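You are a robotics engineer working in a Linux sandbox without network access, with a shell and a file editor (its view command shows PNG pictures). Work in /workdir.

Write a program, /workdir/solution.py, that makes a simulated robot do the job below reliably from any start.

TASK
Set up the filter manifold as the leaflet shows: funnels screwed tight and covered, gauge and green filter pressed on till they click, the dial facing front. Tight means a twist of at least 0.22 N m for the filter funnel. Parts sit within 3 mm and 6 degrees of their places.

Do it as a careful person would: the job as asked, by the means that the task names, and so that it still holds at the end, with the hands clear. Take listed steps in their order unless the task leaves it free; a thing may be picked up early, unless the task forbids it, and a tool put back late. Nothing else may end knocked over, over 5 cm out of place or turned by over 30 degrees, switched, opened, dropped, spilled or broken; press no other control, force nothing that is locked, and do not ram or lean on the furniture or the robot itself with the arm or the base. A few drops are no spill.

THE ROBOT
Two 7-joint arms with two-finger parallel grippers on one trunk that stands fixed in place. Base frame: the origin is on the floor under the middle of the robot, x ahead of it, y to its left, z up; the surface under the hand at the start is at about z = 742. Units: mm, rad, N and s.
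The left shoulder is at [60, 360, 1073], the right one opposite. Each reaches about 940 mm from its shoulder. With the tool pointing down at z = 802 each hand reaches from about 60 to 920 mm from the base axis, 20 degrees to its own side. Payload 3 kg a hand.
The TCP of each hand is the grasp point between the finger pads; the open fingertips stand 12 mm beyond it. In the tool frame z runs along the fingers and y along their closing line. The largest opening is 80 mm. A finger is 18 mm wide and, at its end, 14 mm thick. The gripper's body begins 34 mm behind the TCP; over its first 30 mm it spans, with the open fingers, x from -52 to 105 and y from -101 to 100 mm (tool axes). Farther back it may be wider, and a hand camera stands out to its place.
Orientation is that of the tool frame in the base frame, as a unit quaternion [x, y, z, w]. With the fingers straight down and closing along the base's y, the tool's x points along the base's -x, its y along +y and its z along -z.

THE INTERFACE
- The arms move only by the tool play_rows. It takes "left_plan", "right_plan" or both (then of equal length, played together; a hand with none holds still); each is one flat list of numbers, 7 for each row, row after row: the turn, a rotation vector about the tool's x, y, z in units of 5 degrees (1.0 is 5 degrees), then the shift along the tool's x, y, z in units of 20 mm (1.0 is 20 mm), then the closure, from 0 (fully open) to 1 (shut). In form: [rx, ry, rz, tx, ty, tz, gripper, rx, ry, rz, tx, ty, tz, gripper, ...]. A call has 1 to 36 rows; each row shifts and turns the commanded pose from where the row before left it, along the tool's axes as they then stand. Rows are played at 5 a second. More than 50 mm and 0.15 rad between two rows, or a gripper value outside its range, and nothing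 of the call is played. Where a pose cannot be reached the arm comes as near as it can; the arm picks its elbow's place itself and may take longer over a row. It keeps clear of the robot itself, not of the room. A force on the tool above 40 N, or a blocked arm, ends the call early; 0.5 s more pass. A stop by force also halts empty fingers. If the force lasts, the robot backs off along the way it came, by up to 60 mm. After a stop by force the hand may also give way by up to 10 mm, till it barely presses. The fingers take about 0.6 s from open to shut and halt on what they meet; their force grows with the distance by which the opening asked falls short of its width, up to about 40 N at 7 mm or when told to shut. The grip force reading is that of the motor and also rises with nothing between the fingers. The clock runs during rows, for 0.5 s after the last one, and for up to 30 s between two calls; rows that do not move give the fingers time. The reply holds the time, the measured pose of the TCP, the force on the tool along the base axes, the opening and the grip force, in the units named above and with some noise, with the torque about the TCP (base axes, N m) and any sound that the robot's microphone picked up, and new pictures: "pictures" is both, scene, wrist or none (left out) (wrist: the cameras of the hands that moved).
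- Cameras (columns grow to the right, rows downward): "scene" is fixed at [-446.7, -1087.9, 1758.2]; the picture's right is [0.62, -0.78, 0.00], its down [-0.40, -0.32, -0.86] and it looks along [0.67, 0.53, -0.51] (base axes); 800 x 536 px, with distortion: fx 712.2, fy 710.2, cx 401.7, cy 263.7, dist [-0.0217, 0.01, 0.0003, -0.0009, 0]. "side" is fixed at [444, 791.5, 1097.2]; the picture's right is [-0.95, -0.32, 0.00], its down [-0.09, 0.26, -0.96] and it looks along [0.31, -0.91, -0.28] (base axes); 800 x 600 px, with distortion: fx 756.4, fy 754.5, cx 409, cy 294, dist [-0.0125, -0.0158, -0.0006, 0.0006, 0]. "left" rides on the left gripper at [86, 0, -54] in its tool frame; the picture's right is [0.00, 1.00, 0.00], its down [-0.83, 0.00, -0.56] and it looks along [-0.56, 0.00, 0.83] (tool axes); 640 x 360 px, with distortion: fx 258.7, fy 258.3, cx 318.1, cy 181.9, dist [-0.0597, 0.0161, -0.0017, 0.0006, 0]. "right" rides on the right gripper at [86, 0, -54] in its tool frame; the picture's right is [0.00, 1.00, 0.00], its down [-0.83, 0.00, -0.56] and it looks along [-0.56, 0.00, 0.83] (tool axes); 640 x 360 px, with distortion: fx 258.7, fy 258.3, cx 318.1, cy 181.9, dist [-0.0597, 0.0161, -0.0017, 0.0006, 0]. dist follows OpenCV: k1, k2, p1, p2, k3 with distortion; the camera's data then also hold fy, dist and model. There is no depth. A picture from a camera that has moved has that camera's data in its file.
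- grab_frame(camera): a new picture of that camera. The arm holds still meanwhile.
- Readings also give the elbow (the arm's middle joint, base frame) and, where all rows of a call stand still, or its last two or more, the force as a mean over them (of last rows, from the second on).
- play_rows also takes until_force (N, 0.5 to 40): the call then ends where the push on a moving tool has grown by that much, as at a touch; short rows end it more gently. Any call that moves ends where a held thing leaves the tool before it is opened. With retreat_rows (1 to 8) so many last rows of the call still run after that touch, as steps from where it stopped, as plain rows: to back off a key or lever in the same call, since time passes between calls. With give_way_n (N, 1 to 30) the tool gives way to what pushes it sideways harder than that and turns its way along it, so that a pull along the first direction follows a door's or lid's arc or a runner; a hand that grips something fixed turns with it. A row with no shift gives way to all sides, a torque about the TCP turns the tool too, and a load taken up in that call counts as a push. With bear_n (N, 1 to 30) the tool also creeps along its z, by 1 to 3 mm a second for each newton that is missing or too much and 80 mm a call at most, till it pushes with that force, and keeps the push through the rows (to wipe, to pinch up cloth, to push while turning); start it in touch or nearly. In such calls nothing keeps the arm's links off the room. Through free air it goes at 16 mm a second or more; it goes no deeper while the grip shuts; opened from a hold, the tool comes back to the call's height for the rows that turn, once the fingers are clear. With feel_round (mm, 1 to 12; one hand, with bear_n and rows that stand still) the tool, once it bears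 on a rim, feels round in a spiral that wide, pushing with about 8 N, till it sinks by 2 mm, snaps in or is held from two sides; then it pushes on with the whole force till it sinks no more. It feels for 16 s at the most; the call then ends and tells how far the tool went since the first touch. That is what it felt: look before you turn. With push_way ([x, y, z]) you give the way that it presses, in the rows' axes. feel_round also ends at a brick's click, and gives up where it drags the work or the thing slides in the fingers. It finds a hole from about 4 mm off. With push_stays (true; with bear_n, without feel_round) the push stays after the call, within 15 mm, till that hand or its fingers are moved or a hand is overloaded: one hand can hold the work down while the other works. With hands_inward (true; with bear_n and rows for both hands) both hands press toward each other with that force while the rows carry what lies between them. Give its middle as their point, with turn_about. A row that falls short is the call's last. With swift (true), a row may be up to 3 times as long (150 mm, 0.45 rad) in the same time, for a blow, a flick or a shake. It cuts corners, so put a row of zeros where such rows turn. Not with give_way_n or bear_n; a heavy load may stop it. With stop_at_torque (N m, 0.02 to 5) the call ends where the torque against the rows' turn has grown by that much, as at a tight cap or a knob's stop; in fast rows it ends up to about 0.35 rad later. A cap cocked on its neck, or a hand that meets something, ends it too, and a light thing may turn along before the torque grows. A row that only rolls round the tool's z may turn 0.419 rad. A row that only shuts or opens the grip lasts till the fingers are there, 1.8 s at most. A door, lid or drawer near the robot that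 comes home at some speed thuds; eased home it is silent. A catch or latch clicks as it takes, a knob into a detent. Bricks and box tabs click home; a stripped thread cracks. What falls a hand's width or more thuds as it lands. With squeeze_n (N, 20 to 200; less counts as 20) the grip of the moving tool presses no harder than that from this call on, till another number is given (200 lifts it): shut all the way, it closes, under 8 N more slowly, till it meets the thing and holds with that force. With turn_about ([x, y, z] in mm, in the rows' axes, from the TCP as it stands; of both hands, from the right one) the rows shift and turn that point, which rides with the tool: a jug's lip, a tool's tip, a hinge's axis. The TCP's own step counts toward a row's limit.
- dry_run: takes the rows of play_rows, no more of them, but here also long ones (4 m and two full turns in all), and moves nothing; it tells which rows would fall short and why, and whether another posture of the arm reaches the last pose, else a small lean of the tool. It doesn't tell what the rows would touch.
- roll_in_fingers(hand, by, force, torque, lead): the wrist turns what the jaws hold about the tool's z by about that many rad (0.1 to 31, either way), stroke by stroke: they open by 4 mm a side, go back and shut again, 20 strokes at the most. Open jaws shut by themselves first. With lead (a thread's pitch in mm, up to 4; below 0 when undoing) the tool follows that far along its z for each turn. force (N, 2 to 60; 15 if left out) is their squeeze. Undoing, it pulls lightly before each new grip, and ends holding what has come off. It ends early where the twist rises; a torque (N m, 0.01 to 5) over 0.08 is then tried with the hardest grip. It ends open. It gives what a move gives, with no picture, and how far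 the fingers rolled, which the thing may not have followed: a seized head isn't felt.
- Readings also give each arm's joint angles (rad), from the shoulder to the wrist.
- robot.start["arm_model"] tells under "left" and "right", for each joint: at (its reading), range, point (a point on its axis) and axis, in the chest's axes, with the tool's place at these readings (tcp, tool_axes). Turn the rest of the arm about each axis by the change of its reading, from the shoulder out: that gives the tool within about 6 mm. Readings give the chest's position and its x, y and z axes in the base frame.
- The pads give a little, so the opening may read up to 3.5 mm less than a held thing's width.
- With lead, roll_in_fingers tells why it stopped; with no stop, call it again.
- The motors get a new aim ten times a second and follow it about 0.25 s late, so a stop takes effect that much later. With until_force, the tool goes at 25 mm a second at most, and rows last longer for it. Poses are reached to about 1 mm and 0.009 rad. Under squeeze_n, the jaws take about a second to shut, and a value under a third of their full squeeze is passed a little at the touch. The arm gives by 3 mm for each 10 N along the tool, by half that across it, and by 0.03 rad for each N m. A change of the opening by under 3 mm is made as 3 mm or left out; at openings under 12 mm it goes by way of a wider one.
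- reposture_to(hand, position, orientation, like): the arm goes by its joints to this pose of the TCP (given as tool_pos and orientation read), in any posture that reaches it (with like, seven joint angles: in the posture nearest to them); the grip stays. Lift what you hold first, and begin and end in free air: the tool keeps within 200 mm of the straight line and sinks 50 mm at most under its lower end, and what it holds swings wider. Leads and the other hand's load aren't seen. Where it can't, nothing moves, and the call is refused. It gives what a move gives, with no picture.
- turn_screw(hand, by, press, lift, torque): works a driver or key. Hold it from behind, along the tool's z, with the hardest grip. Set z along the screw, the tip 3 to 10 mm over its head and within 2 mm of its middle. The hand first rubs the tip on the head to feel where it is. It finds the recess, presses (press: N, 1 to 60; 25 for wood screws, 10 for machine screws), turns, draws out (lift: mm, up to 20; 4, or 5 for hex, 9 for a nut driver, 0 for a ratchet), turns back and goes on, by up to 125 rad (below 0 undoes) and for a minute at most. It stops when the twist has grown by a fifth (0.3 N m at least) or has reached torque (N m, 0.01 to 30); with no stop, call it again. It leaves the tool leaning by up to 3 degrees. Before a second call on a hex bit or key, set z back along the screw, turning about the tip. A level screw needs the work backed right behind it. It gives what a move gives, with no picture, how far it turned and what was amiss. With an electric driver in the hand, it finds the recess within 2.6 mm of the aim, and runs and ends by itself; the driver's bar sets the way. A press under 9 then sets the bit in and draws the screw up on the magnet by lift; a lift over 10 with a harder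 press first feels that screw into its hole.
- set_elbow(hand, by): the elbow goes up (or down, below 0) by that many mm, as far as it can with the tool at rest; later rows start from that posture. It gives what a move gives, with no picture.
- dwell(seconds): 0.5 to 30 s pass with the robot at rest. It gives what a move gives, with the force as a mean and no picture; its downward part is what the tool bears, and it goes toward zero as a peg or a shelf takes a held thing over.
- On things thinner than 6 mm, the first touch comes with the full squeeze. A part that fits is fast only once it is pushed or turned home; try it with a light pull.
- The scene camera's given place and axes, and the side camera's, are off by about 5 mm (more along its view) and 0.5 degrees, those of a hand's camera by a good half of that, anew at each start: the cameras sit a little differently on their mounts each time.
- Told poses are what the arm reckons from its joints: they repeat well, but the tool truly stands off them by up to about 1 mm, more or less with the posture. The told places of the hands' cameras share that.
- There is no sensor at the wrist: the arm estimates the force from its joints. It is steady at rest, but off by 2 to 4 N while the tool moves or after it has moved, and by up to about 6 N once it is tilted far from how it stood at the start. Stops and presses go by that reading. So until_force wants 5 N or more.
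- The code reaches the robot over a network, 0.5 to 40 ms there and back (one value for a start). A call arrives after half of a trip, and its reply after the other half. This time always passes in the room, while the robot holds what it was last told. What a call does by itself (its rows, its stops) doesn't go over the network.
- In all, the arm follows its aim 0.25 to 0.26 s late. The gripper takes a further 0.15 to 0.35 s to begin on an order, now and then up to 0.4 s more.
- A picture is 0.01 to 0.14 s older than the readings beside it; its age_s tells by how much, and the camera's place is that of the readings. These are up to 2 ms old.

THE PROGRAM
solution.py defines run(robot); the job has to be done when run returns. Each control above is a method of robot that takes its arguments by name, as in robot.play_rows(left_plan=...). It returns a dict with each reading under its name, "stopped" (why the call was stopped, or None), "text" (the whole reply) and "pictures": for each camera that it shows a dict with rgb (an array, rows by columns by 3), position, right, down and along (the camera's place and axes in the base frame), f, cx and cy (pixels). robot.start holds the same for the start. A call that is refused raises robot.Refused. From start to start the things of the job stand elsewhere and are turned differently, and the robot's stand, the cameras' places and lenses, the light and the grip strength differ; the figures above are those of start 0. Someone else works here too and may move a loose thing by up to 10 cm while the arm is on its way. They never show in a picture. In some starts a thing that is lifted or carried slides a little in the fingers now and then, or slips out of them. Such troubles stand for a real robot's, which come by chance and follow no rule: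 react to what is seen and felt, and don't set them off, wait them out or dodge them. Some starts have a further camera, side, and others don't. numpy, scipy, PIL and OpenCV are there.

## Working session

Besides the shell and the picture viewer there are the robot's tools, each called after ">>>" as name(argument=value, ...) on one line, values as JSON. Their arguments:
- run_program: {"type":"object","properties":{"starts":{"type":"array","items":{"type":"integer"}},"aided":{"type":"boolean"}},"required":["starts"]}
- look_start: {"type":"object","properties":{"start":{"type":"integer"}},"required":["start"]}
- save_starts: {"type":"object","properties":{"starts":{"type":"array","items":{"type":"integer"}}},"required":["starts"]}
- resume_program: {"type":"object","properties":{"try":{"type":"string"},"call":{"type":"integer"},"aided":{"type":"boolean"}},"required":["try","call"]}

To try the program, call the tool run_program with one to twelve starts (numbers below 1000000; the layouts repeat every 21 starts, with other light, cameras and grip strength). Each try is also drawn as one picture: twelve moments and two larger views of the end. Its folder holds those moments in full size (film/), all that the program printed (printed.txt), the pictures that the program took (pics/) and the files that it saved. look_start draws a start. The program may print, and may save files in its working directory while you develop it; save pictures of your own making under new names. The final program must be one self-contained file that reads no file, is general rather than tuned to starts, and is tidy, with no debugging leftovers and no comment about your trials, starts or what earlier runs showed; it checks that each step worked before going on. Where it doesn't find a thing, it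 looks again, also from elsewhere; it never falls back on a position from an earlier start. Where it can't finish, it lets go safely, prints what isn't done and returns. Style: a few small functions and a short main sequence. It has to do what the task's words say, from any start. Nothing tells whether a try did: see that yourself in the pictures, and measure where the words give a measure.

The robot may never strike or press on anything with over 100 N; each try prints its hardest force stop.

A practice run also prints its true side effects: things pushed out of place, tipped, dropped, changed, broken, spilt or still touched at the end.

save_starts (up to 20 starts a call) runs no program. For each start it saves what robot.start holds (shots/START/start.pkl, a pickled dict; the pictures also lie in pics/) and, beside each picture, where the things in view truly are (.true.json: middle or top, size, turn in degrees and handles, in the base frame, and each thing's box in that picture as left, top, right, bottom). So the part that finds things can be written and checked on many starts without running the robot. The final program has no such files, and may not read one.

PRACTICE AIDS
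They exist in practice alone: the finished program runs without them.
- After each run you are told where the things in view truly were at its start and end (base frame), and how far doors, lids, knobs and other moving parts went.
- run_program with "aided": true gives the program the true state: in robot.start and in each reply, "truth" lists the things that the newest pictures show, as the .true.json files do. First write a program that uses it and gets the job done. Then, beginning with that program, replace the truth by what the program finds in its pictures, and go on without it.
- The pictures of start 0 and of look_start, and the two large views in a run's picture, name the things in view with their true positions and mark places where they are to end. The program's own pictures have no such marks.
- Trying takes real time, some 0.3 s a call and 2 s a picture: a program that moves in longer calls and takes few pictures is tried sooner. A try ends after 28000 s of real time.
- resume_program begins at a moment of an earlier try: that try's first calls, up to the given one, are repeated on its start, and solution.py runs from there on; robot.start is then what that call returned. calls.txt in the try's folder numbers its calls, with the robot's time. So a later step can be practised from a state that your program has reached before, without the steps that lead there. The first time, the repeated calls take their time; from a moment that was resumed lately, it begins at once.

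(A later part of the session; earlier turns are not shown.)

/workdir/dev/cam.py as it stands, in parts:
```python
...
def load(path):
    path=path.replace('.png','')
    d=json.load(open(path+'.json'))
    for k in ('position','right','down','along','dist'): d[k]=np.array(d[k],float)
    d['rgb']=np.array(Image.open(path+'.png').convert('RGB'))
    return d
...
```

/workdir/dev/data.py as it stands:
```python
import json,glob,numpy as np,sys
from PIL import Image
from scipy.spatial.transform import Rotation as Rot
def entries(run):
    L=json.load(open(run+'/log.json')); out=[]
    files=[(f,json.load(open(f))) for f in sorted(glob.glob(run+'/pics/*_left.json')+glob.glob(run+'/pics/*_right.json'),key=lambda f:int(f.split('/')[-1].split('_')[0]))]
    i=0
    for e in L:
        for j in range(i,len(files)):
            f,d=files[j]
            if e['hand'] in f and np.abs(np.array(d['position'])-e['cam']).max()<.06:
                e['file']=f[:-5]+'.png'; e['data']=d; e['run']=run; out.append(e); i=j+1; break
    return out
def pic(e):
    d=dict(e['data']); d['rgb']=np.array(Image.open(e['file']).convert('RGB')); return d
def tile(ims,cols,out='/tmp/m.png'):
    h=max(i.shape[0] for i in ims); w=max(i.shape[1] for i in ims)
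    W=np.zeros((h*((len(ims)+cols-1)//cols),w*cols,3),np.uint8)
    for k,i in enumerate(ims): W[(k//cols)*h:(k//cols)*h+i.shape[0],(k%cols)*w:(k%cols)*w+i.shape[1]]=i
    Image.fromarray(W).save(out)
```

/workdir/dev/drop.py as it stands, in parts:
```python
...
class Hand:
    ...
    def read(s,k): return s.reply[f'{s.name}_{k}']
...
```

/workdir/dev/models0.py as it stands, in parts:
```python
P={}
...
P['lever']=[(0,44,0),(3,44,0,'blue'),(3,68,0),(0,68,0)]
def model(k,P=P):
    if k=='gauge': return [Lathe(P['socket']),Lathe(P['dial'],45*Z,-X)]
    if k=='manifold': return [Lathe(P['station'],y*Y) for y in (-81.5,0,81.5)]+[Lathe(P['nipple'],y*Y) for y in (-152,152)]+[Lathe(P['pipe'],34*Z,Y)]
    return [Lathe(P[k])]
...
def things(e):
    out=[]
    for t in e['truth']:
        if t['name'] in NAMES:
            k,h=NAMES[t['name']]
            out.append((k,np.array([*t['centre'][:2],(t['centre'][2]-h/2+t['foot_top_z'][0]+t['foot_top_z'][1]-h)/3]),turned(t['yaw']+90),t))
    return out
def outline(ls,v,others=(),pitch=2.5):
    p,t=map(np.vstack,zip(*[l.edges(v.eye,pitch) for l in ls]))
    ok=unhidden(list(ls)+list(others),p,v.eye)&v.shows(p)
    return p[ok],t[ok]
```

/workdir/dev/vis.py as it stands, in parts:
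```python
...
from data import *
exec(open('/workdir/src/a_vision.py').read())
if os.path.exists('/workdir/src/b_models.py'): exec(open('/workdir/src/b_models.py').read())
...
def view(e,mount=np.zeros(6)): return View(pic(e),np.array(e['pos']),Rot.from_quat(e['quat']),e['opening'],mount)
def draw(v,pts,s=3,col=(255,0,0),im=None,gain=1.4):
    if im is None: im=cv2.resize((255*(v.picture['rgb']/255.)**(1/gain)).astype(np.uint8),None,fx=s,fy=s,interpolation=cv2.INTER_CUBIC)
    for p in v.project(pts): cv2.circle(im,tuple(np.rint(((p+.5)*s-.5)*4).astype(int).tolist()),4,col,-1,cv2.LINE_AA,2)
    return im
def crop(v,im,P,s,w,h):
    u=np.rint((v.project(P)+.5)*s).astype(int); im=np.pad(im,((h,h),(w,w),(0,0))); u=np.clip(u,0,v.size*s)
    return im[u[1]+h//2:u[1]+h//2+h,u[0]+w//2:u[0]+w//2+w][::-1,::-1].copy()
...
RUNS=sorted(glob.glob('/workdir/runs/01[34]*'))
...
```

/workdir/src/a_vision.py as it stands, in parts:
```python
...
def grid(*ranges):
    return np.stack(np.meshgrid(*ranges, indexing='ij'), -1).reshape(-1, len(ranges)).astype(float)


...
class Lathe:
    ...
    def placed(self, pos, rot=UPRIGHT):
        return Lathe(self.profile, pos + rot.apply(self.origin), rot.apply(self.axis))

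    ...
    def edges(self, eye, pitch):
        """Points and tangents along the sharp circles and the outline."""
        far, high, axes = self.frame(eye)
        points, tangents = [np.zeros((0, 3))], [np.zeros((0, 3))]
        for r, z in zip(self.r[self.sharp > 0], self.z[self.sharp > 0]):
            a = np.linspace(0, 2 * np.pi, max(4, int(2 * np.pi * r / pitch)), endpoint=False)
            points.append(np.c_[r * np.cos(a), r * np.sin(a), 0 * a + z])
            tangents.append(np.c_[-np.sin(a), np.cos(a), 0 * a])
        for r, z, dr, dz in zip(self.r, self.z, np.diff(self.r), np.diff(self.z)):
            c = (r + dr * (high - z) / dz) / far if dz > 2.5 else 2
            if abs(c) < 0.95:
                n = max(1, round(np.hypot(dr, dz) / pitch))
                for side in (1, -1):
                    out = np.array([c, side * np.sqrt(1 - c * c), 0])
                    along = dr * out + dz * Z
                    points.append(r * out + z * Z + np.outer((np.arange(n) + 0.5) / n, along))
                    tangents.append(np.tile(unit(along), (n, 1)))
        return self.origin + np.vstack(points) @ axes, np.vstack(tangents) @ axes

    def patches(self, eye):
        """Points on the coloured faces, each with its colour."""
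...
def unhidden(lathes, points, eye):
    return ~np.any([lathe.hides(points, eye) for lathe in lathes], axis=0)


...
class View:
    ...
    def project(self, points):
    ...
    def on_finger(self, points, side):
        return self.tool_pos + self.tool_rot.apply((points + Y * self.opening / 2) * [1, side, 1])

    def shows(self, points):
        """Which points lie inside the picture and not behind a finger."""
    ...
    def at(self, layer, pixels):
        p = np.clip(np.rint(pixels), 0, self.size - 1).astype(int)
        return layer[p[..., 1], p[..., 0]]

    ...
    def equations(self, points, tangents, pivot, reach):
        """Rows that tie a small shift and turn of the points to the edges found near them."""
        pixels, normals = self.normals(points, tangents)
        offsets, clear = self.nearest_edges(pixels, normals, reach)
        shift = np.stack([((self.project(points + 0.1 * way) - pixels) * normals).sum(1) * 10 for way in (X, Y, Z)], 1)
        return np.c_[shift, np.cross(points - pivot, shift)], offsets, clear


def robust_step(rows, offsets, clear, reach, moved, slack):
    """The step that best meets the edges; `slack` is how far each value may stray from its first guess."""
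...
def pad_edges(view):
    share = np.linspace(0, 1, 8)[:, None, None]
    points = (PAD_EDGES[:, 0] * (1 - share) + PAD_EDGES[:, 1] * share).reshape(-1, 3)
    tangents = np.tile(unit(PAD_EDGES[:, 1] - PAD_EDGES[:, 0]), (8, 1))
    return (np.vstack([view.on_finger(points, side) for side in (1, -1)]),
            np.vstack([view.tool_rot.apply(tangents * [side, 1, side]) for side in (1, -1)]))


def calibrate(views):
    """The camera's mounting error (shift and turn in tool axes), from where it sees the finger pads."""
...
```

```bash
cd /workdir && OMP_NUM_THREADS=1 OPENBLAS_NUM_THREADS=1 python3 dev/bundle.py 4 cont | head -14; cat > /tmp/a.py <<'E'
exec(open('dev/vis.py').read()); exec(open('dev/models0.py').read())
P_,M,PAD_EDGES=pickle.load(open('/tmp/bundle.pkl','rb')); P.update(P_)
ims=[]
r='/workdir/runs/013_start15'; E=entries(r)
def one(e,k,s,near=None):
    v=view(e,M[r,e['hand']]); T=things(e)
    kk,p0,R0,t=min([q for q in T if q[0]==k],key=lambda q:np.linalg.norm(q[1]-v.tool_pos)); x=np.zeros(6)
    for reach in (3,2,1.3,1,1):
        p,R=p0+x[:3],Rot.from_rotvec(x[3:])*R0
        pts,tan=outline([l.placed(p,R) for l in model(k)],v)
        x=x+robust_step(*v.equations(pts,tan,p,reach),reach,x,[2,2,2,.04,.04,.02])
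    print(k,e['tag'],x*[1,1,1,57,57,57])
    return crop(v,draw(v,pts,s=s,gain=1.6),np.array(t['centre']) if near is None else p+R.apply(near),s,380,460)
for tag,s in (('above ',2.3),('over ',3.3)):
    for k in ('gauge','filter','support','funnel','cover'):
        ims.append(one([e for e in E if e['tag']==tag+k][-1],k,s*(.88 if k=='funnel' else 1)))
ims.append(one([e for e in E if e['tag']=='hover gauge'][0],'manifold',4,[0,152,56]))
ims.append(one([e for e in E if e['tag']=='hover gauge'][0],'manifold',3,[0,81,72]))
e=[e for e in E if e['tag']=='above support' and e['pos'][0]>750]
ims.append(one(e[0],'manifold',4,[0,81,76]))
ims.append(one(e[1],'manifold',4,[0,0,76]))
ims.append(one([e for e in E if e['tag']=='above funnel'][0],'manifold',4,[0,81,76]))
tile(ims,5)
E
python3 /tmp/a.py
```

```text
it 0 27 [('gauge', [0.25, -0.05, 0.24, 0.67]), ('filter', [0.01, 0.12, -0.05, 0.65]), ('support', [0.0, -0.03, 0.04, 0.76]), ('funnel', [-0.22, 0.04, 0.11, 0.55]), ('cover', [0.02, -0.07, -0.36, 0.66]), ('manifold', [0.29, 0.02, 0.34, 0.54])] [0.45 0.4  0.52]
it 1 27 [('gauge', [0.1, -0.07, 0.18, 0.7]), ('filter', [-0.02, 0.13, -0.01, 0.65]), ('support', [-0.03, -0.02, 0.01, 0.76]), ('funnel', [-0.22, 0.04, 0.09, 0.57]), ('cover', [0.05, -0.08, -0.12, 0.73]), ('manifold', [0.26, 0.02, 0.25, 0.54])] [0.44 0.41 0.44]
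it 2 26 [('gauge', [0.08, -0.07, 0.18, 0.71]), ('filter', [0.03, 0.11, -0.17, 0.65]), ('support', [-0.04, -0.02, 0.0, 0.76]), ('funnel', [-0.22, 0.04, 0.04, 0.57]), ('cover', [0.05, -0.08, -0.07, 0.73]), ('manifold', [0.27, 0.03, 0.27, 0.54])] [0.44 0.41 0.42]
it 3 27 [('gauge', [0.09, -0.07, 0.19, 0.71]), ('filter', [-0.0, 0.13, -0.04, 0.65]), ('support', [-0.04, -0.02, 0.0, 0.76]), ('funnel', [-0.21, 0.04, 0.02, 0.58]), ('cover', [0.05, -0.08, -0.07, 0.74]), ('manifold', [0.28, 0.04, 0.28, 0.54])] [0.44 0.42 0.42]
socket [(0.0, 0.0, 0), (9.9, 0.3, 1, 'brass'), (9.6, 18.3, 1), (6.2, 20.0, 0), (6.1, 24.0, 0)]
dial [(0.0, -10.0, 0, 'black'), (21.7, -8.5, 1, 'black'), (21.8, 8.7, 1), (19.4, 10.4, 1, 'white'), (0.0, 10.0, 0)]
filter [(0.0, 0.0, 0), (10.0, -0.3, 1, 'green'), (9.8, 17.5, 1, 'white'), (24.5, 20.8, 0), (25.0, 22.8, 1, 'green'), (25.0, 26.7, 1), (24.7, 27.7, 0, 'white'), (14.0, 30.4, 0, 'white'), (5.0, 32.0, 0, 'white'), (3.9, 47.4, 1), (0.0, 48.0, 0)]
support [(0.0, 0.0, 0), (7.4, 0.6, 1), (7.4, 16.0, 0, 'white'), (20.0, 16.1, 1, 'white'), (19.9, 25.1, 1, 'white'), (0.0, 26.0, 0)]
funnel [(21.0, 12.0, 0), (21.0, 0.0, 0), (25.9, 0.4, 1, 'blue'), (25.2, 24.0, 1), (20.3, 22.9, 1, 'steel'), (29.1, 39.5, 0, 'steel'), (28.6, 79.3, 1), (26.9, 79.3, 1), (27.0, 40.0, 0), (18.0, 22.0, 0), (21.0, 12.0, 0)]
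cover [(0.0, 0.0, 0, 'steel'), (25.9, 0.0, 0), (25.6, 5.5, 0), (29.6, 8.4, 1), (29.6, 8.4, 1, 'steel'), (6.9, 9.0, 1, 'black'), (6.3, 13.9, 0), (9.5, 16.9, 0, 'black'), (7.7, 28.5, 1, 'black'), (0.0, 29.0, 0)]
station [(11.0, 45.0, 0), (10.9, 62.4, 0), (20.8, 69.9, 1), (21.0, 79.8, 1), (21.3, 80.2, 0), (19.8, 90.0, 1, 'steel'), (10.1, 90.1, 1), (8.2, 87.9, 1), (7.5, 74.0, 0), (0.0, 74.0, 0)]
nipple [(8.7, 48.0, 0), (9.2, 55.9, 0), (4.8, 56.0, 0, 'brass'), (4.8, 67.5, 0), (3.4, 69.9, 1), (0.0, 70.0, 0)]
pipe [(0.0, -172.0, 0), (13.9, -169.8, 1), (13.9, 169.7, 1), (0.0, 172.0, 0)]
lever [(0.0, 44.0, 0), (3.0, 44.0, 0, 'blue'), (3.0, 68.0, 0), (0.0, 68.0, 0)]
gauge above gauge [-0.51 -0.03 -0.04 -0.46  0.03  0.04]Traceback (most recent call last):
  File "/tmp/a.py", line 16, in <module>
    ims.append(one([e for e in E if e['tag']==tag+k][-1],k,s*(.88 if k=='funnel' else 1)))
               ~~~^^^^^^^^^^^^^^^^^^^^^^^^^^^^^^^^^^^^^^^^^^^^^^^^^^^^^^^^^^^^^^^^^^^^^^^
  File "/tmp/a.py", line 13, in one
    return crop(v,draw(v,pts,s=s,gain=1.6),np.array(t['centre']) if near is None else p+R.apply(near),s,380,460)
  File "<string>", line 13, in crop
TypeError: slice indices must be integers or None or have an __index__ method
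```

View /tmp/m.png

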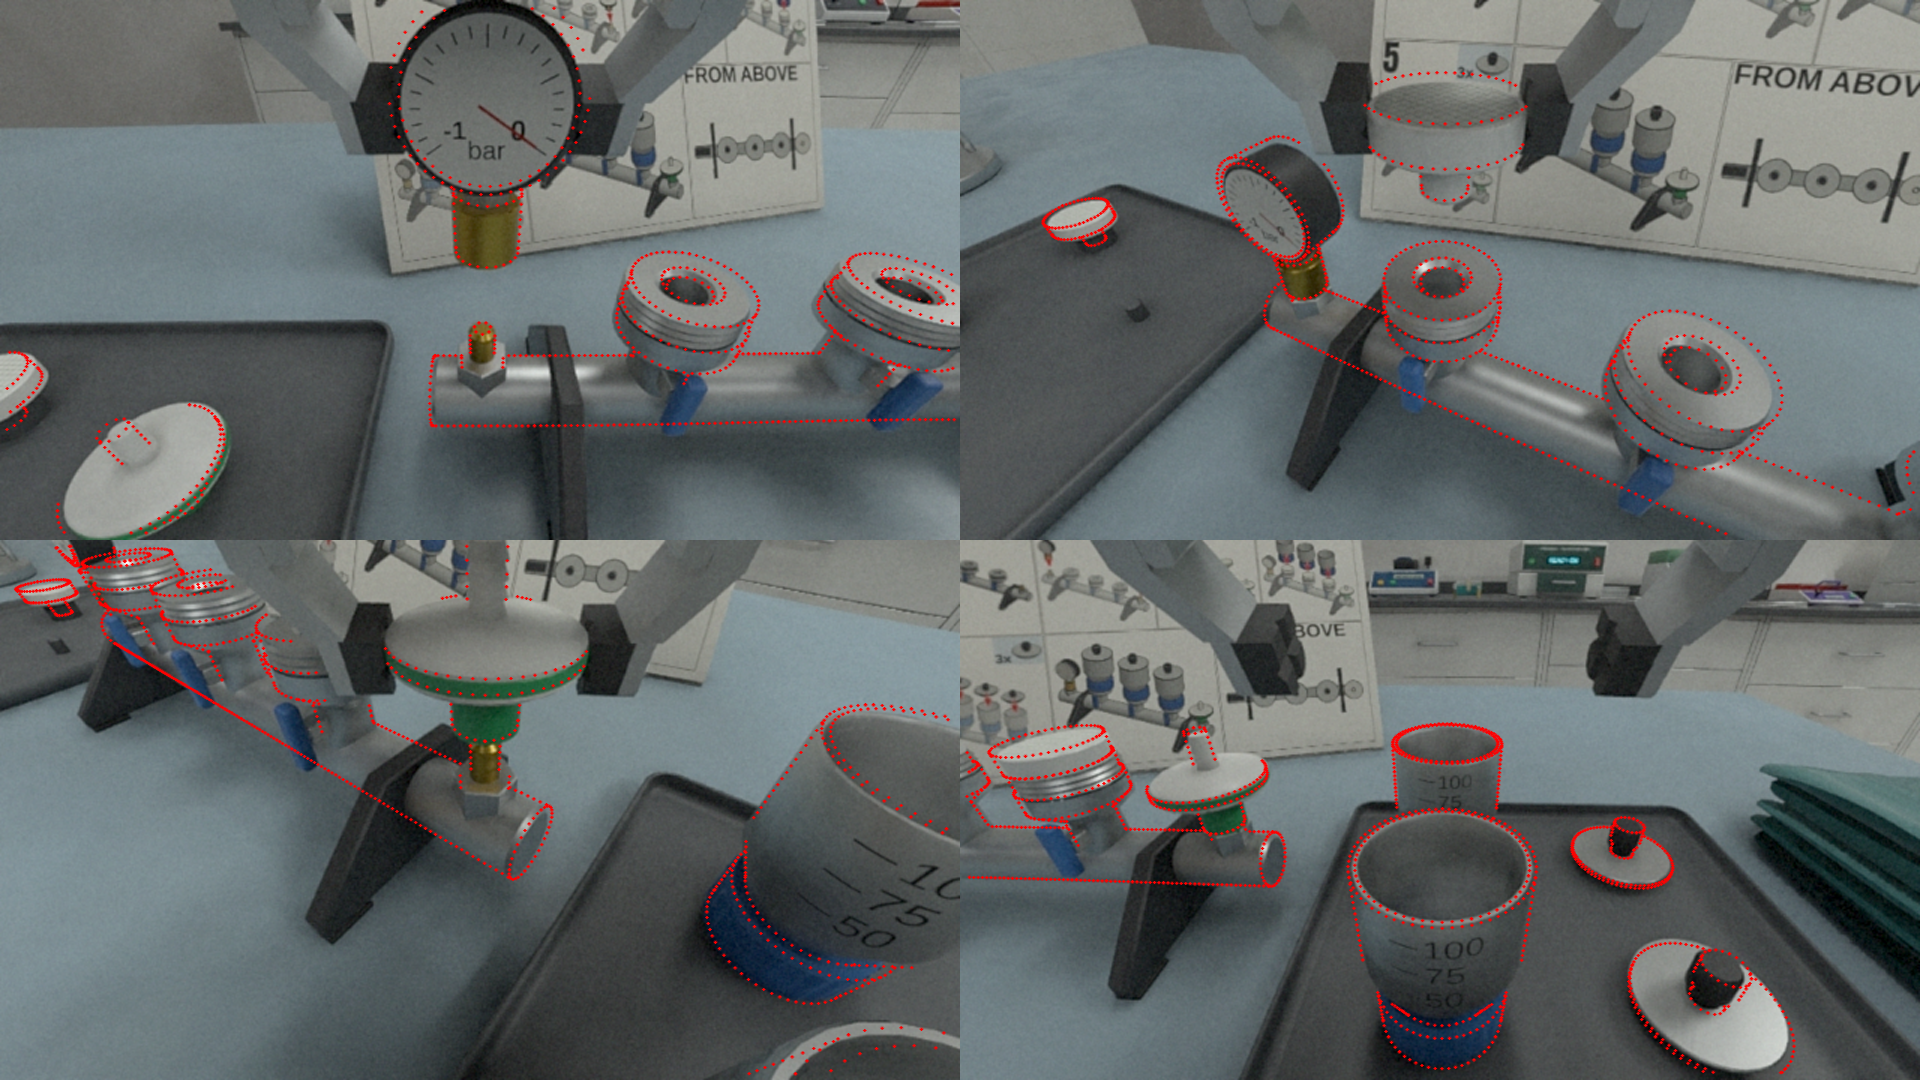

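```bash
cd /workdir && sed -i 's/u=np.clip(u,0,v.size\*s)/u=np.clip(u,0,v.size*s).astype(int)/' dev/vis.py && python3 /tmp/a.py
```

```text
gauge above gauge [-0.51 -0.03 -0.04 -0.46  0.03  0.04]
filter above filter [ 0.05 -0.04  0.64  0.55 -0.91  0.  ]
support above support [ 0.42  0.59  0.14  0.45  0.44 -0.  ]
funnel above funnel [-0.17 -0.53  0.45 -0.12  0.39  0.  ]
cover above cover [-0.83  0.18  0.31  0.07  0.47 -0.  ]
gauge over gauge [-0.16 -0.79  0.03 -0.    0.31  0.1 ]
filter over filter [ 0.55  0.55 -0.13 -0.34 -0.8   0.  ]
support over support [ 0.77  0.19 -0.14  0.63  0.2  -0.  ]
funnel over funnel [ 0.58  0.28 -0.83 -0.2   0.33 -0.  ]
cover over cover [ 0.17  0.37  0.11 -0.01 -0.57  0.  ]
manifold hover gauge [-0.96 -0.13 -0.04 -0.22  0.04 -0.27]
manifold hover gauge [-0.96 -0.13 -0.04 -0.22  0.04 -0.27]
manifold above support [-0.5   0.3   0.32 -0.15 -0.05 -0.21]
manifold above support [-0.57  0.07  0.11  0.03 -0.02 -0.15]
manifold above funnel [-0.31  0.09  0.33  0.1   0.02 -0.35]
```

View /tmp/m.png

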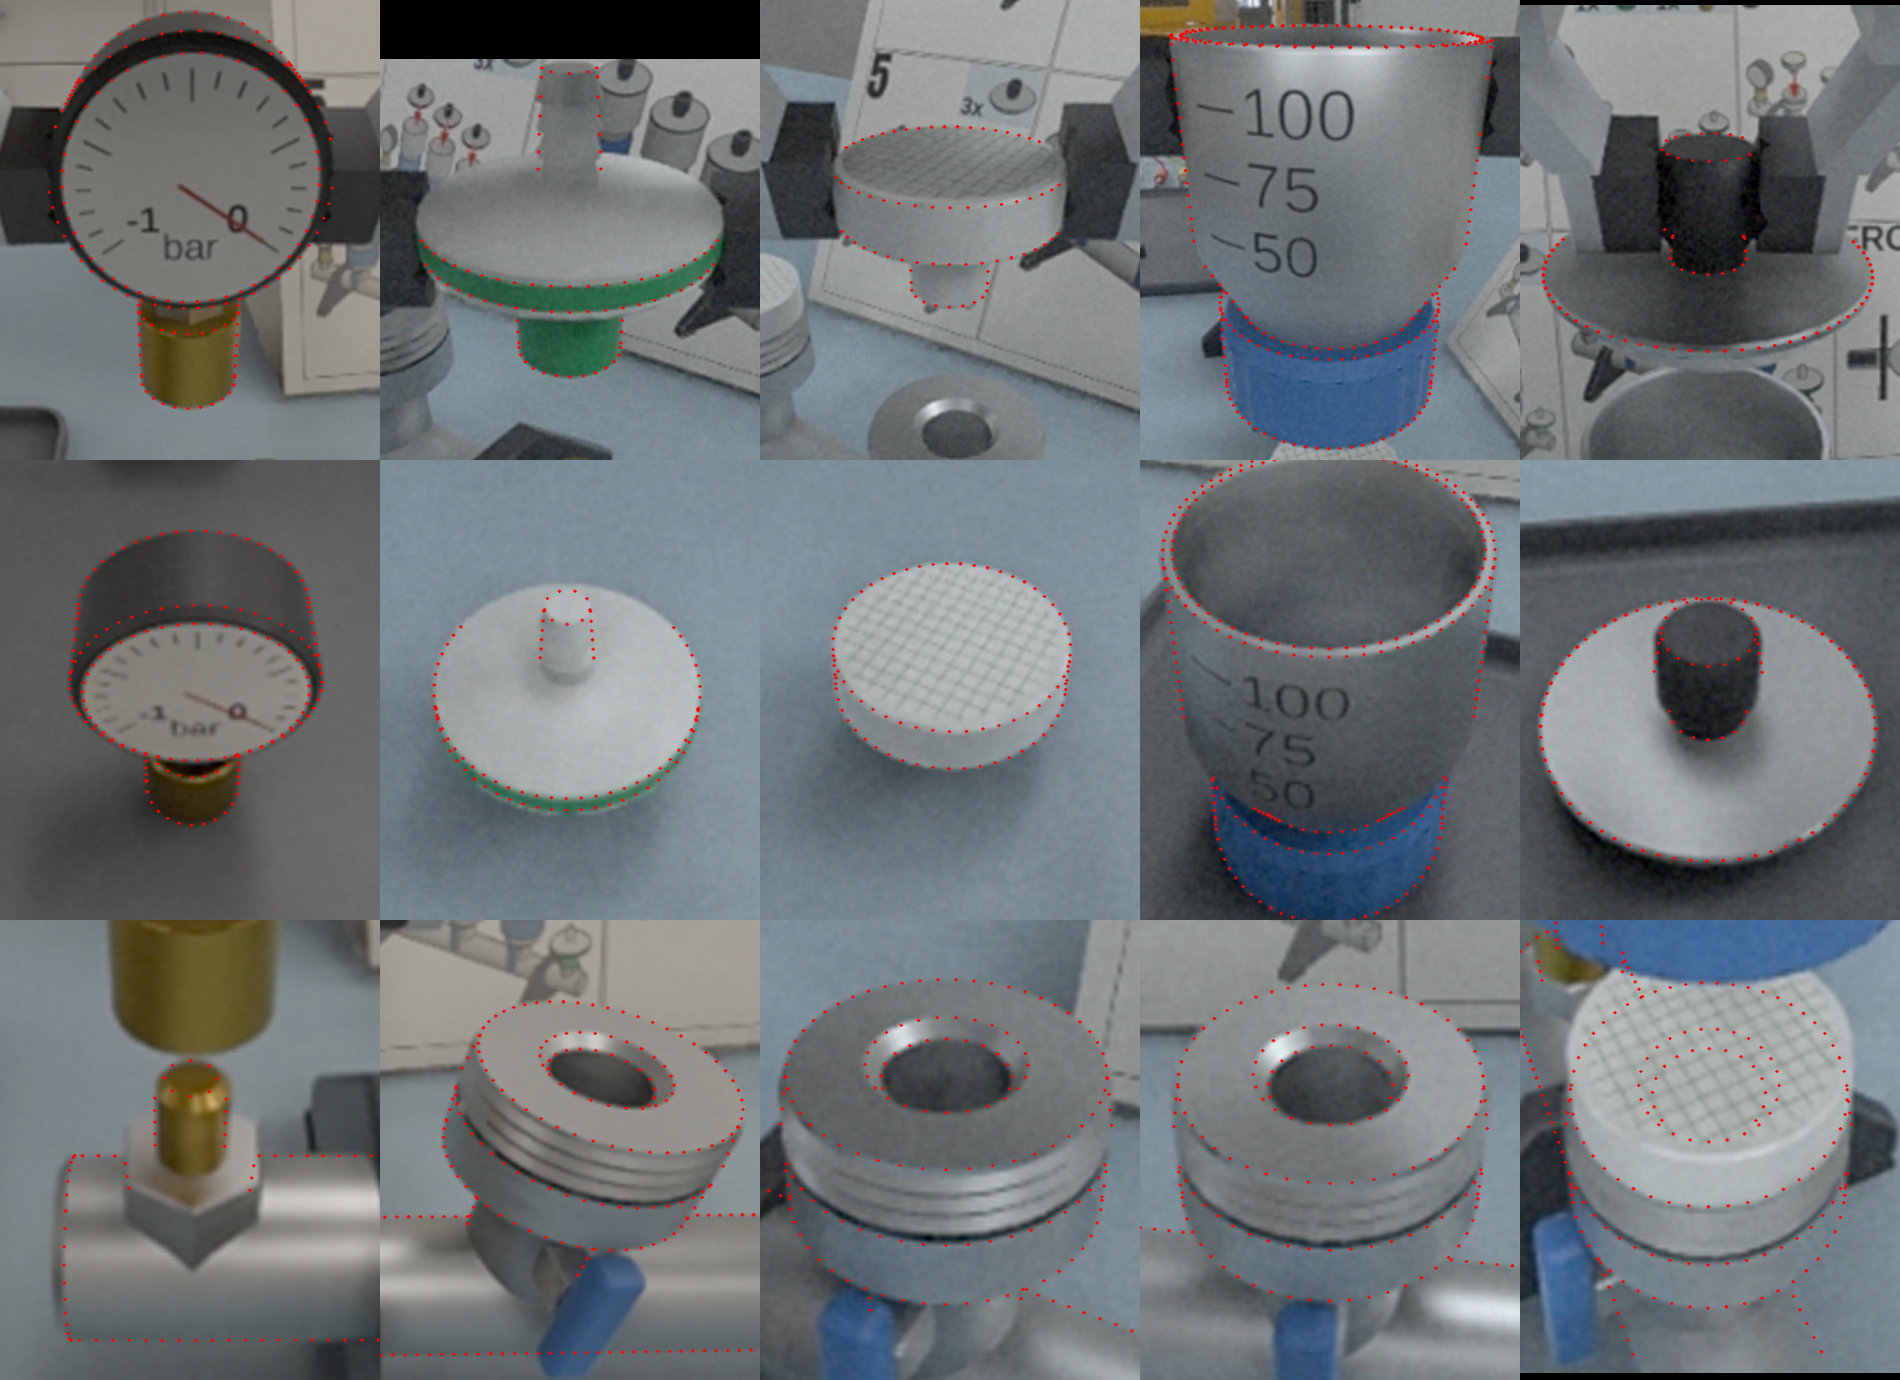

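```bash
cd /workdir && python3 - <<'E'
s=open('src/a_vision.py').read()
old=s[s.index("        for r, z in zip(self.r[self.sharp > 0]"):s.index("        for r, z, dr, dz in zip(")]
new='''        drs, dzs = np.diff(self.r), np.diff(self.z)
        for i in range(1, len(drs)):
            r, z = self.r[i], self.z[i]
            a = np.linspace(0, 2 * np.pi, max(4, int(2 * np.pi * r / pitch)), endpoint=False)
            below, above = [dzs[j] * (far * np.cos(a) - r) > drs[j] * (high - z) for j in (i - 1, i)]
            a = a[below | above if self.sharp[i] else below ^ above]
            points.append(np.c_[r * np.cos(a), r * np.sin(a), 0 * a + z])
            tangents.append(np.c_[-np.sin(a), np.cos(a), 0 * a])
'''
s=s.replace(old,new).replace("zip(self.r, self.z, np.diff(self.r), np.diff(self.z)):","zip(self.r, self.z, drs, dzs):")
open('src/a_vision.py','w').write(s)
s=open('dev/models0.py').read()
s='''P={}
P['socket']=[(0,0,0,'brass'),(9.9,0.3,1,'brass'),(9.8,18.3,1),(6.2,19,0),(6.2,24,0),(0,24,0)]
P['dial']=[(0,-10,0,'black'),(20,-10,0),(21.8,-8.3,0,'black'),(21.8,8.7,0),(19.4,10.3,1,'white'),(0,10.3,0)]
P['filter']=[(0,0,0),(10,0,1,'green'),(10,17.5,1,'white'),(24.3,21,0),(25,22.8,1,'green'),(25,26.7,1),(24.3,27.7,0,'white'),(4.5,31.5,0,'white'),(4,47.6,0),(0,48,0)]
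P['support']=[(0,0,0,'white'),(7.3,0.5,1,'white'),(7.5,16,0,'white'),(20,16,1,'white'),(20,25.3,1,'white'),(0,26,0)]
P['funnel']=[(21,12,0,'blue'),(21,0,0),(25.8,0.3,1,'blue'),(25.4,24,1),(20.5,24,0,'steel'),(29,39.5,0,'steel'),(28.8,79.5,1),(27,79.5,1),(27,40,0),(18,22,0)]
P['cover']=[(0,0,0,'steel'),(25.8,0,0),(25.8,5.5,0),(29.6,8.4,1,'steel'),(6.8,9,1,'black'),(6.5,13,0),(9,17,0,'black'),(8,28.5,0,'black'),(0,29,0)]
P['station']=[(11,45,0),(11,62,0),(21,70,1),(21,80,1),(20.6,89,0),(19.8,90,1,'steel'),(10.1,90,1),(8.2,88,1),(8,74,0),(0,74,0)]
P['nipple']=[(9,48,0),(9,56,0),(4.8,56,0,'brass'),(4.8,68,0),(3.4,70,0,'brass'),(0,70,0)]
P['pipe']=[(0,-172,0),(14,-170.5,0),(14,170.5,0),(0,172,0)]
'''+s[s.index("def model"):]
open('dev/models0.py','w').write(s)
E
OMP_NUM_THREADS=1 OPENBLAS_NUM_THREADS=1 python3 dev/bundle.py 3 cont newshape | head -13
cat > /tmp/b.py <<'E'
exec(open('dev/vis.py').read()); exec(open('dev/models0.py').read())
P_,M,PAD_EDGES=pickle.load(open('/tmp/bundle.pkl','rb')); P.update(P_)
D={}
for r in RUNS:
    E=entries(r); ref={}
    for e in E:
        if e['tag'].split()[0] not in('survey','over','above','done','near'): continue
        v=view(e,M[r,e['hand']])
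        f=np.median(v.at(v.image,v.project(np.vstack([v.on_finger(grid([11],[14,17,20],[-16,-19,-22]),s) for s in(1,-1)]))),0)
        ref.setdefault(e['hand'],[]).append((f,np.median(v.image.reshape(-1,3),0)))
        w=ref[e['hand']][0][0]
        T=[q for q in things(e) if q[3]['tilt']<3]; L=[[l.placed(p,R) for l in model(k)] for k,p,R,t in T]
        for q,ls in zip(T,L):
            if np.linalg.norm(q[1]-v.eye)>430: continue
            pa=[a for l in ls for a in l.patches(v.eye)]; pts=np.array([a[0] for a in pa]); ok=unhidden(sum(L,[]),pts,v.eye)&v.shows(pts)
            if q[0]=='support': ok&=pts[:,2]>q[1][2]+16
            for a,o,c in zip(pa,ok,v.at(v.image,v.project(pts))):
                if o: D.setdefault((a[1],q[0]),[]).append((c+4)/(w+4))
        if e['tag']=='survey':
            m=[q for q in T if q[0]=='manifold']
            if m:
                pts=m[0][1]+grid([-200,-150,-100],[-100,0,100],[0]); D.setdefault(('bench',''),[]).extend((v.at(v.image,v.project(pts[v.shows(pts)]))+4)/(w+4))
            for t in e['truth']:
                if t['name']=='membrane tray':
                    pts=t['centre']+grid([-80,0,80],[-100,0],[-6]); D.setdefault(('tray',''),[]).extend((v.at(v.image,v.project(pts[v.shows(pts)]))+4)/(w+4))
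    for h in ref: a=np.array(ref[h]); print(r[-8:],h,a[0,0].round(),a[:,0].mean(0).round(),a[:,0].std(0).round(),'median',a[0,1].round(),a[:,1].std(0).round())
for k in sorted(D):
    c=np.log(np.array(D[k])); f=np.c_[c.mean(1),c[:,0]-c[:,1],c[:,2]-c[:,1]]
    print(k,len(c),*np.percentile(f,[3,15,50,85,97],axis=0).T)
E
python3 /tmp/b.py
```

```text
it 0 28 [('gauge', [0.06, -0.01, 0.31, 0.75]), ('filter', [0.19, 0.05, -0.52, 0.64]), ('support', [-0.23, 0.05, 0.4, 0.75]), ('funnel', [-0.19, 0.03, 0.32, 0.56]), ('cover', [0.04, -0.02, -0.03, 0.61]), ('manifold', [0.17, 0.03, 0.34, 0.54])] [0.45 0.4  0.51]
it 1 29 [('gauge', [0.04, -0.04, 0.09, 0.77]), ('filter', [0.01, 0.08, -0.23, 0.66]), ('support', [-0.09, -0.01, 0.05, 0.76]), ('funnel', [-0.2, 0.02, 0.08, 0.57]), ('cover', [0.03, -0.03, -0.02, 0.64]), ('manifold', [0.19, 0.03, 0.21, 0.56])] [0.44 0.4  0.41]
it 2 28 [('gauge', [0.03, -0.04, 0.07, 0.76]), ('filter', [-0.01, 0.07, -0.19, 0.66]), ('support', [-0.06, -0.02, 0.02, 0.77]), ('funnel', [-0.18, 0.03, 0.05, 0.57]), ('cover', [0.05, -0.02, -0.01, 0.68]), ('manifold', [0.22, 0.02, 0.2, 0.55])] [0.44 0.41 0.4 ]
socket [(0.0, 0.0, 0, 'brass'), (9.9, 0.4, 1, 'brass'), (9.6, 18.2, 1), (6.3, 19.0, 0), (6.2, 24.0, 0), (0.0, 24.0, 0)]
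dial [(0.0, -10.0, 0, 'black'), (20.1, -9.8, 0), (21.7, -8.3, 0, 'black'), (21.8, 8.7, 0), (19.4, 10.4, 1, 'white'), (0.0, 10.3, 0)]
filter [(0.0, 0.0, 0), (10.0, -0.2, 1, 'green'), (9.8, 17.6, 1, 'white'), (24.3, 21.1, 0), (25.1, 23.1, 1, 'green'), (25.0, 27.0, 1), (24.3, 28.2, 0, 'white'), (4.8, 31.8, 0, 'white'), (4.1, 47.3, 0), (0.0, 48.0, 0)]
support [(0.0, 0.0, 0, 'white'), (7.4, 0.8, 1, 'white'), (7.4, 16.0, 0, 'white'), (20.0, 16.2, 1, 'white'), (19.9, 25.3, 1, 'white'), (0.0, 26.0, 0)]
funnel [(21.0, 12.0, 0, 'blue'), (21.1, 0.0, 0), (25.9, 0.7, 1, 'blue'), (25.0, 24.1, 1), (20.7, 23.8, 0, 'steel'), (29.1, 39.7, 0, 'steel'), (28.6, 79.5, 1), (26.9, 79.5, 1), (27.0, 40.0, 0), (18.0, 22.0, 0)]
cover [(0.0, 0.0, 0, 'steel'), (25.6, 1.3, 0), (25.6, 5.8, 0), (29.5, 8.9, 1, 'steel'), (6.8, 9.3, 1, 'black'), (7.3, 11.7, 0), (9.0, 16.4, 0, 'black'), (8.6, 28.1, 0, 'black'), (0.0, 29.0, 0)]
station [(11.0, 45.0, 0), (10.9, 62.3, 0), (20.8, 70.0, 1), (21.0, 79.9, 1), (20.7, 88.0, 0), (19.8, 90.1, 1, 'steel'), (10.1, 90.1, 1), (8.2, 87.9, 1), (8.0, 74.0, 0), (0.0, 74.0, 0)]
nipple [(9.2, 48.0, 0), (9.3, 56.2, 0), (4.8, 56.1, 0, 'brass'), (4.8, 68.3, 0), (3.4, 70.0, 0, 'brass'), (0.0, 70.0, 0)]
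pipe [(0.0, -172.0, 0), (13.9, -170.2, 0), (13.9, 169.9, 0), (0.0, 172.0, 0)]
[[[8.5, 9.3, 10.0], [8.6, 9.4, -1.5]], [[7.7, 0.5, 10.4], [7.8, 8.0, 10.5]], [[-9.4, 6.5, -5.1], [-9.3, 1.0, -5.0]], [[7.0, 8.1, -5.5], [-7.0, 8.1, -5.5]]]
3_start0 left [121. 114. 103.] [83. 80. 73.] [12. 11. 10.] median [91. 98. 96.] [14. 17. 18.]
3_start0 right [101.  98.  89.] [94. 93. 87.] [15. 15. 14.] median [81. 93. 87.] [17. 19. 19.]
_start15 left [89. 88. 85.] [69. 70. 68.] [7. 7. 7.] median [74. 82. 84.] [13. 16. 18.]
_start15 right [88. 94. 96.] [75. 83. 87.] [13. 13. 14.] median [79. 93. 97.] [15. 17. 18.]
3_start2 left [82. 83. 83.] [64. 67. 68.] [9. 9. 9.] median [69. 77. 81.] [13. 17. 19.]
3_start2 right [87. 91. 89.] [74. 80. 79.] [12. 13. 13.] median [77. 90. 90.] [13. 15. 16.]
3_start4 left [122. 118. 117.] [100. 100.  99.] [12. 13. 14.] median [107. 116. 119.] [17. 21. 23.]
3_start4 right [102.  99.  95.] [102. 101.  97.] [14. 14. 13.] median [ 92. 101.  95.] [19. 20. 20.]
4_start1 left [96. 96. 92.] [72. 74. 72.] [12. 12. 11.] median [72. 80. 83.] [11. 13. 13.]
4_start1 right [90. 88. 84.] [71. 72. 70.] [19. 18. 17.] median [68. 74. 74.] [16. 18. 18.]
_start10 left [87. 85. 83.] [66. 67. 65.] [12. 11. 10.] median [71. 79. 81.] [11. 13. 14.]
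_start10 right [118. 116. 114.] [89. 88. 88.] [16. 15. 15.] median [103. 108. 108.] [17. 19. 20.]
_start12 left [88. 85. 87.] [69. 69. 70.] [10.  9.  9.] median [69. 76. 83.] [11. 12. 14.]
_start12 right [75. 74. 72.] [72. 73. 72.] [13. 12. 12.] median [61. 71. 70.] [15. 17. 17.]
4_start3 left [113. 109. 104.] [86. 84. 81.] [13. 12. 12.] median [83. 90. 91.] [13. 15. 16.]
4_start3 right [123. 117. 112.] [107. 103.  99.] [23. 21. 20.] median [92. 96. 95.] [19. 19. 19.]
4_start5 left [123. 122. 120.] [93. 92. 91.] [17. 17. 17.] median [ 91. 100. 106.] [14. 17. 18.]
4_start5 right [130. 127. 127.] [103. 102. 103.] [23. 22. 21.] median [ 95. 105. 110.] [20. 24. 25.]
4_start7 left [96. 98. 97.] [76. 79. 77.] [11. 11. 11.] median [84. 95. 97.] [14. 16. 16.]
4_start7 right [85. 84. 81.] [73. 75. 73.] [15. 14. 13.] median [75. 84. 82.] [16. 18. 18.]
('bench', '') 144 [-0.21 -0.05  0.09  0.28  0.39] [-0.15 -0.14 -0.12 -0.11 -0.01] [0.01 0.06 0.08 0.09 0.1 ]
('black', 'cover') 12370 [-2.26 -1.82 -1.11 -0.66 -0.28] [-0.08 -0.02  0.01  0.04  0.08] [-0.08 -0.03  0.01  0.04  0.07]
('black', 'gauge') 853 [-1.7  -1.37 -1.03 -0.72 -0.45] [-0.12 -0.04  0.    0.03  0.05] [-0.05 -0.02  0.01  0.05  0.08]
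('blue', 'funnel') 2299 [-1.71 -1.46 -1.05 -0.58 -0.42] [-0.88 -0.79 -0.64 -0.45 -0.16] [0.26 0.46 0.55 0.61 0.66]
('brass', 'gauge') 1272 [-2.03 -1.7  -1.05 -0.77 -0.27] [0.03 0.11 0.19 0.27 0.31] [-1.4  -1.24 -0.97 -0.41 -0.08]
('brass', 'manifold') 2994 [-1.45 -1.11 -0.55 -0.1   0.16] [-0.04  0.05  0.18  0.26  0.3 ] [-1.35 -1.13 -0.6  -0.16 -0.01]
('green', 'filter') 1662 [-1.5  -1.18 -0.79 -0.35  0.06] [-1.31 -1.03 -0.69 -0.25 -0.08] [-0.65 -0.53 -0.4  -0.17 -0.07]
('steel', 'cover') 4662 [-0.81 -0.35 -0.01  0.38  0.68] [-0.02 -0.01  0.    0.02  0.03] [-0.04 -0.02 -0.    0.02  0.04]
('steel', 'funnel') 3799 [-1.47 -1.12 -0.62 -0.24 -0.07] [-0.43 -0.19 -0.09 -0.02  0.01] [-0.03  0.01  0.07  0.24  0.46]
('steel', 'manifold') 3148 [-0.46 -0.24  0.11  0.37  0.58] [-0.03 -0.01  0.01  0.03  0.04] [-0.05 -0.04 -0.01  0.01  0.04]
('tray', '') 96 [-0.67 -0.61 -0.49 -0.36  0.2 ] [-0.04 -0.03 -0.01  0.    0.02] [-0.02  0.    0.03  0.04  0.05]
('white', 'filter') 3721 [-0.34 -0.09  0.2   0.45  0.59] [-0.1   0.    0.02  0.03  0.04] [-0.06 -0.04 -0.03 -0.01  0.01]
('white', 'gauge') 1784 [-0.28 -0.14  0.07  0.23  0.31] [-0.03 -0.01  0.01  0.03  0.05] [-0.06 -0.04 -0.02 -0.01  0.01]
('white', 'support') 9866 [-0.35 -0.11  0.22  0.44  0.57] [-0.02 -0.01  0.01  0.02  0.04] [-0.08 -0.06 -0.04 -0.02  0.  ]
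```

```bash
cd /workdir && cat > /tmp/b.py <<'E'
exec(open('dev/vis.py').read()); exec(open('dev/models0.py').read())
P_,M,PAD_EDGES=pickle.load(open('/tmp/bundle.pkl','rb')); P.update(P_)
ims=[];D=[]
for r in RUNS:
    E=entries(r)
    for h in('left','right'):
        a=[e for e in E if e['hand']==h and e['tag']=='survey'][:1]
        b=sorted([e for e in E if e['hand']==h and e['tag'].split()[0] in('over','done')],key=lambda e:e['opening'])[:1]
        out=[]
        for es in (a,a+b):
            m=calibrate([view(e) for e in es]); d=m-M[r,h]
            out+=[d[:3]+np.cross(d[3:],[-86,0,100])]
        D.append(out)
        print(r[-8:],h[0],a[0]['opening'],b[0]['opening'],*out,np.degrees(d[3:]))
        v=view(a[0],M[r,h]); im=draw(v,pad_edges(v)[0],s=3,gain=1.8)
        ims+=[crop(v,im,v.on_finger(np.array([0,5,2]),s),3,190,240) for s in(1,-1)]
print(np.mean(D,0),np.std(D,0))
tile(ims,10)
E
python3 /tmp/b.py
```

```text
3_start0 l 79.9 51.5 [-0.15  0.37  0.3 ] [-0.21  0.26  0.21] [-0.09  0.04  0.06]
3_start0 r 79.9 28.1 [ 0.01 -0.38  0.02] [ 0.34 -0.12 -0.14] [ 0.19 -0.31  0.21]
_start15 l 80.0 51.5 [ 0.04 -0.53 -0.23] [ 0.01 -0.39 -0.22] [ 0.2  -0.04  0.05]
_start15 r 80.0 27.8 [-0.56  0.28 -0.37] [-0.52  0.27 -0.4 ] [-0.09  0.03 -0.06]
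3_start2 l 80.0 51.8 [ 0.36  0.07 -0.13] [ 0.2   0.07 -0.14] [-0.   -0.08  0.13]
3_start2 r 80.0 28.0 [-0.36 -0.21 -0.17] [-0.29 -0.06 -0.18] [ 0.19 -0.16  0.12]
3_start4 l 80.0 51.6 [-0.02  0.2   0.2 ] [-0.14  0.17  0.31] [ 0.01 -0.13  0.02]
3_start4 r 80.0 27.8 [ 0.02  0.18 -0.08] [ 0.02  0.18 -0.04] [-0.01 -0.05  0.04]
4_start1 l 80.0 63.5 [0.25 0.11 0.36] [0.25 0.09 0.31] [-0.1   0.31 -0.06]
4_start1 r 80.0 39.7 [-0.34 -0.19 -0.03] [-0.19 -0.2   0.04] [ 0.04 -0.19 -0.02]
_start10 l 80.0 63.6 [-0.24  0.07 -0.4 ] [-0.21  0.22 -0.42] [-0.17 -0.24  0.16]
_start10 r 80.0 39.6 [ 0.13 -0.05  0.42] [-0.02 -0.    0.37] [-0.06 -0.21 -0.05]
_start12 l 79.9 63.7 [-0.41  0.08  0.41] [-0.29  0.25  0.29] [-0.04  0.08  0.36]
_start12 r 79.9 40.0 [-0.5  -0.1   0.24] [-0.49 -0.05  0.17] [ 0.04 -0.35  0.04]
4_start3 l 79.9 64.1 [ 0.31 -0.55  0.18] [ 0.66 -0.39 -0.11] [ 0.    0.41 -0.1 ]
4_start3 r 79.9 40.1 [ 0.12 -0.1   0.28] [ 0.2  -0.11  0.17] [-0.09 -0.04  0.07]
4_start5 l 80.0 63.7 [ 0.41 -0.13  0.2 ] [ 0.38 -0.18  0.18] [0.07 0.05 0.01]
4_start5 r 80.0 39.6 [ 0.02 -0.13  0.14] [-0.04 -0.15  0.13] [ 0.1  -0.11  0.18]
4_start7 l 80.0 63.5 [-0.05  0.14 -0.05] [ 0.01  0.06 -0.16] [-0.13 -0.13  0.06]
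4_start7 r 80.0 39.7 [-0.35 -0.33 -0.31] [-0.22 -0.27 -0.28] [ 0.05 -0.49 -0.16]
[[-0.07 -0.06  0.05]
 [-0.03 -0.02  0.01]] [[0.28 0.25 0.25]
 [0.29 0.2  0.24]]
```

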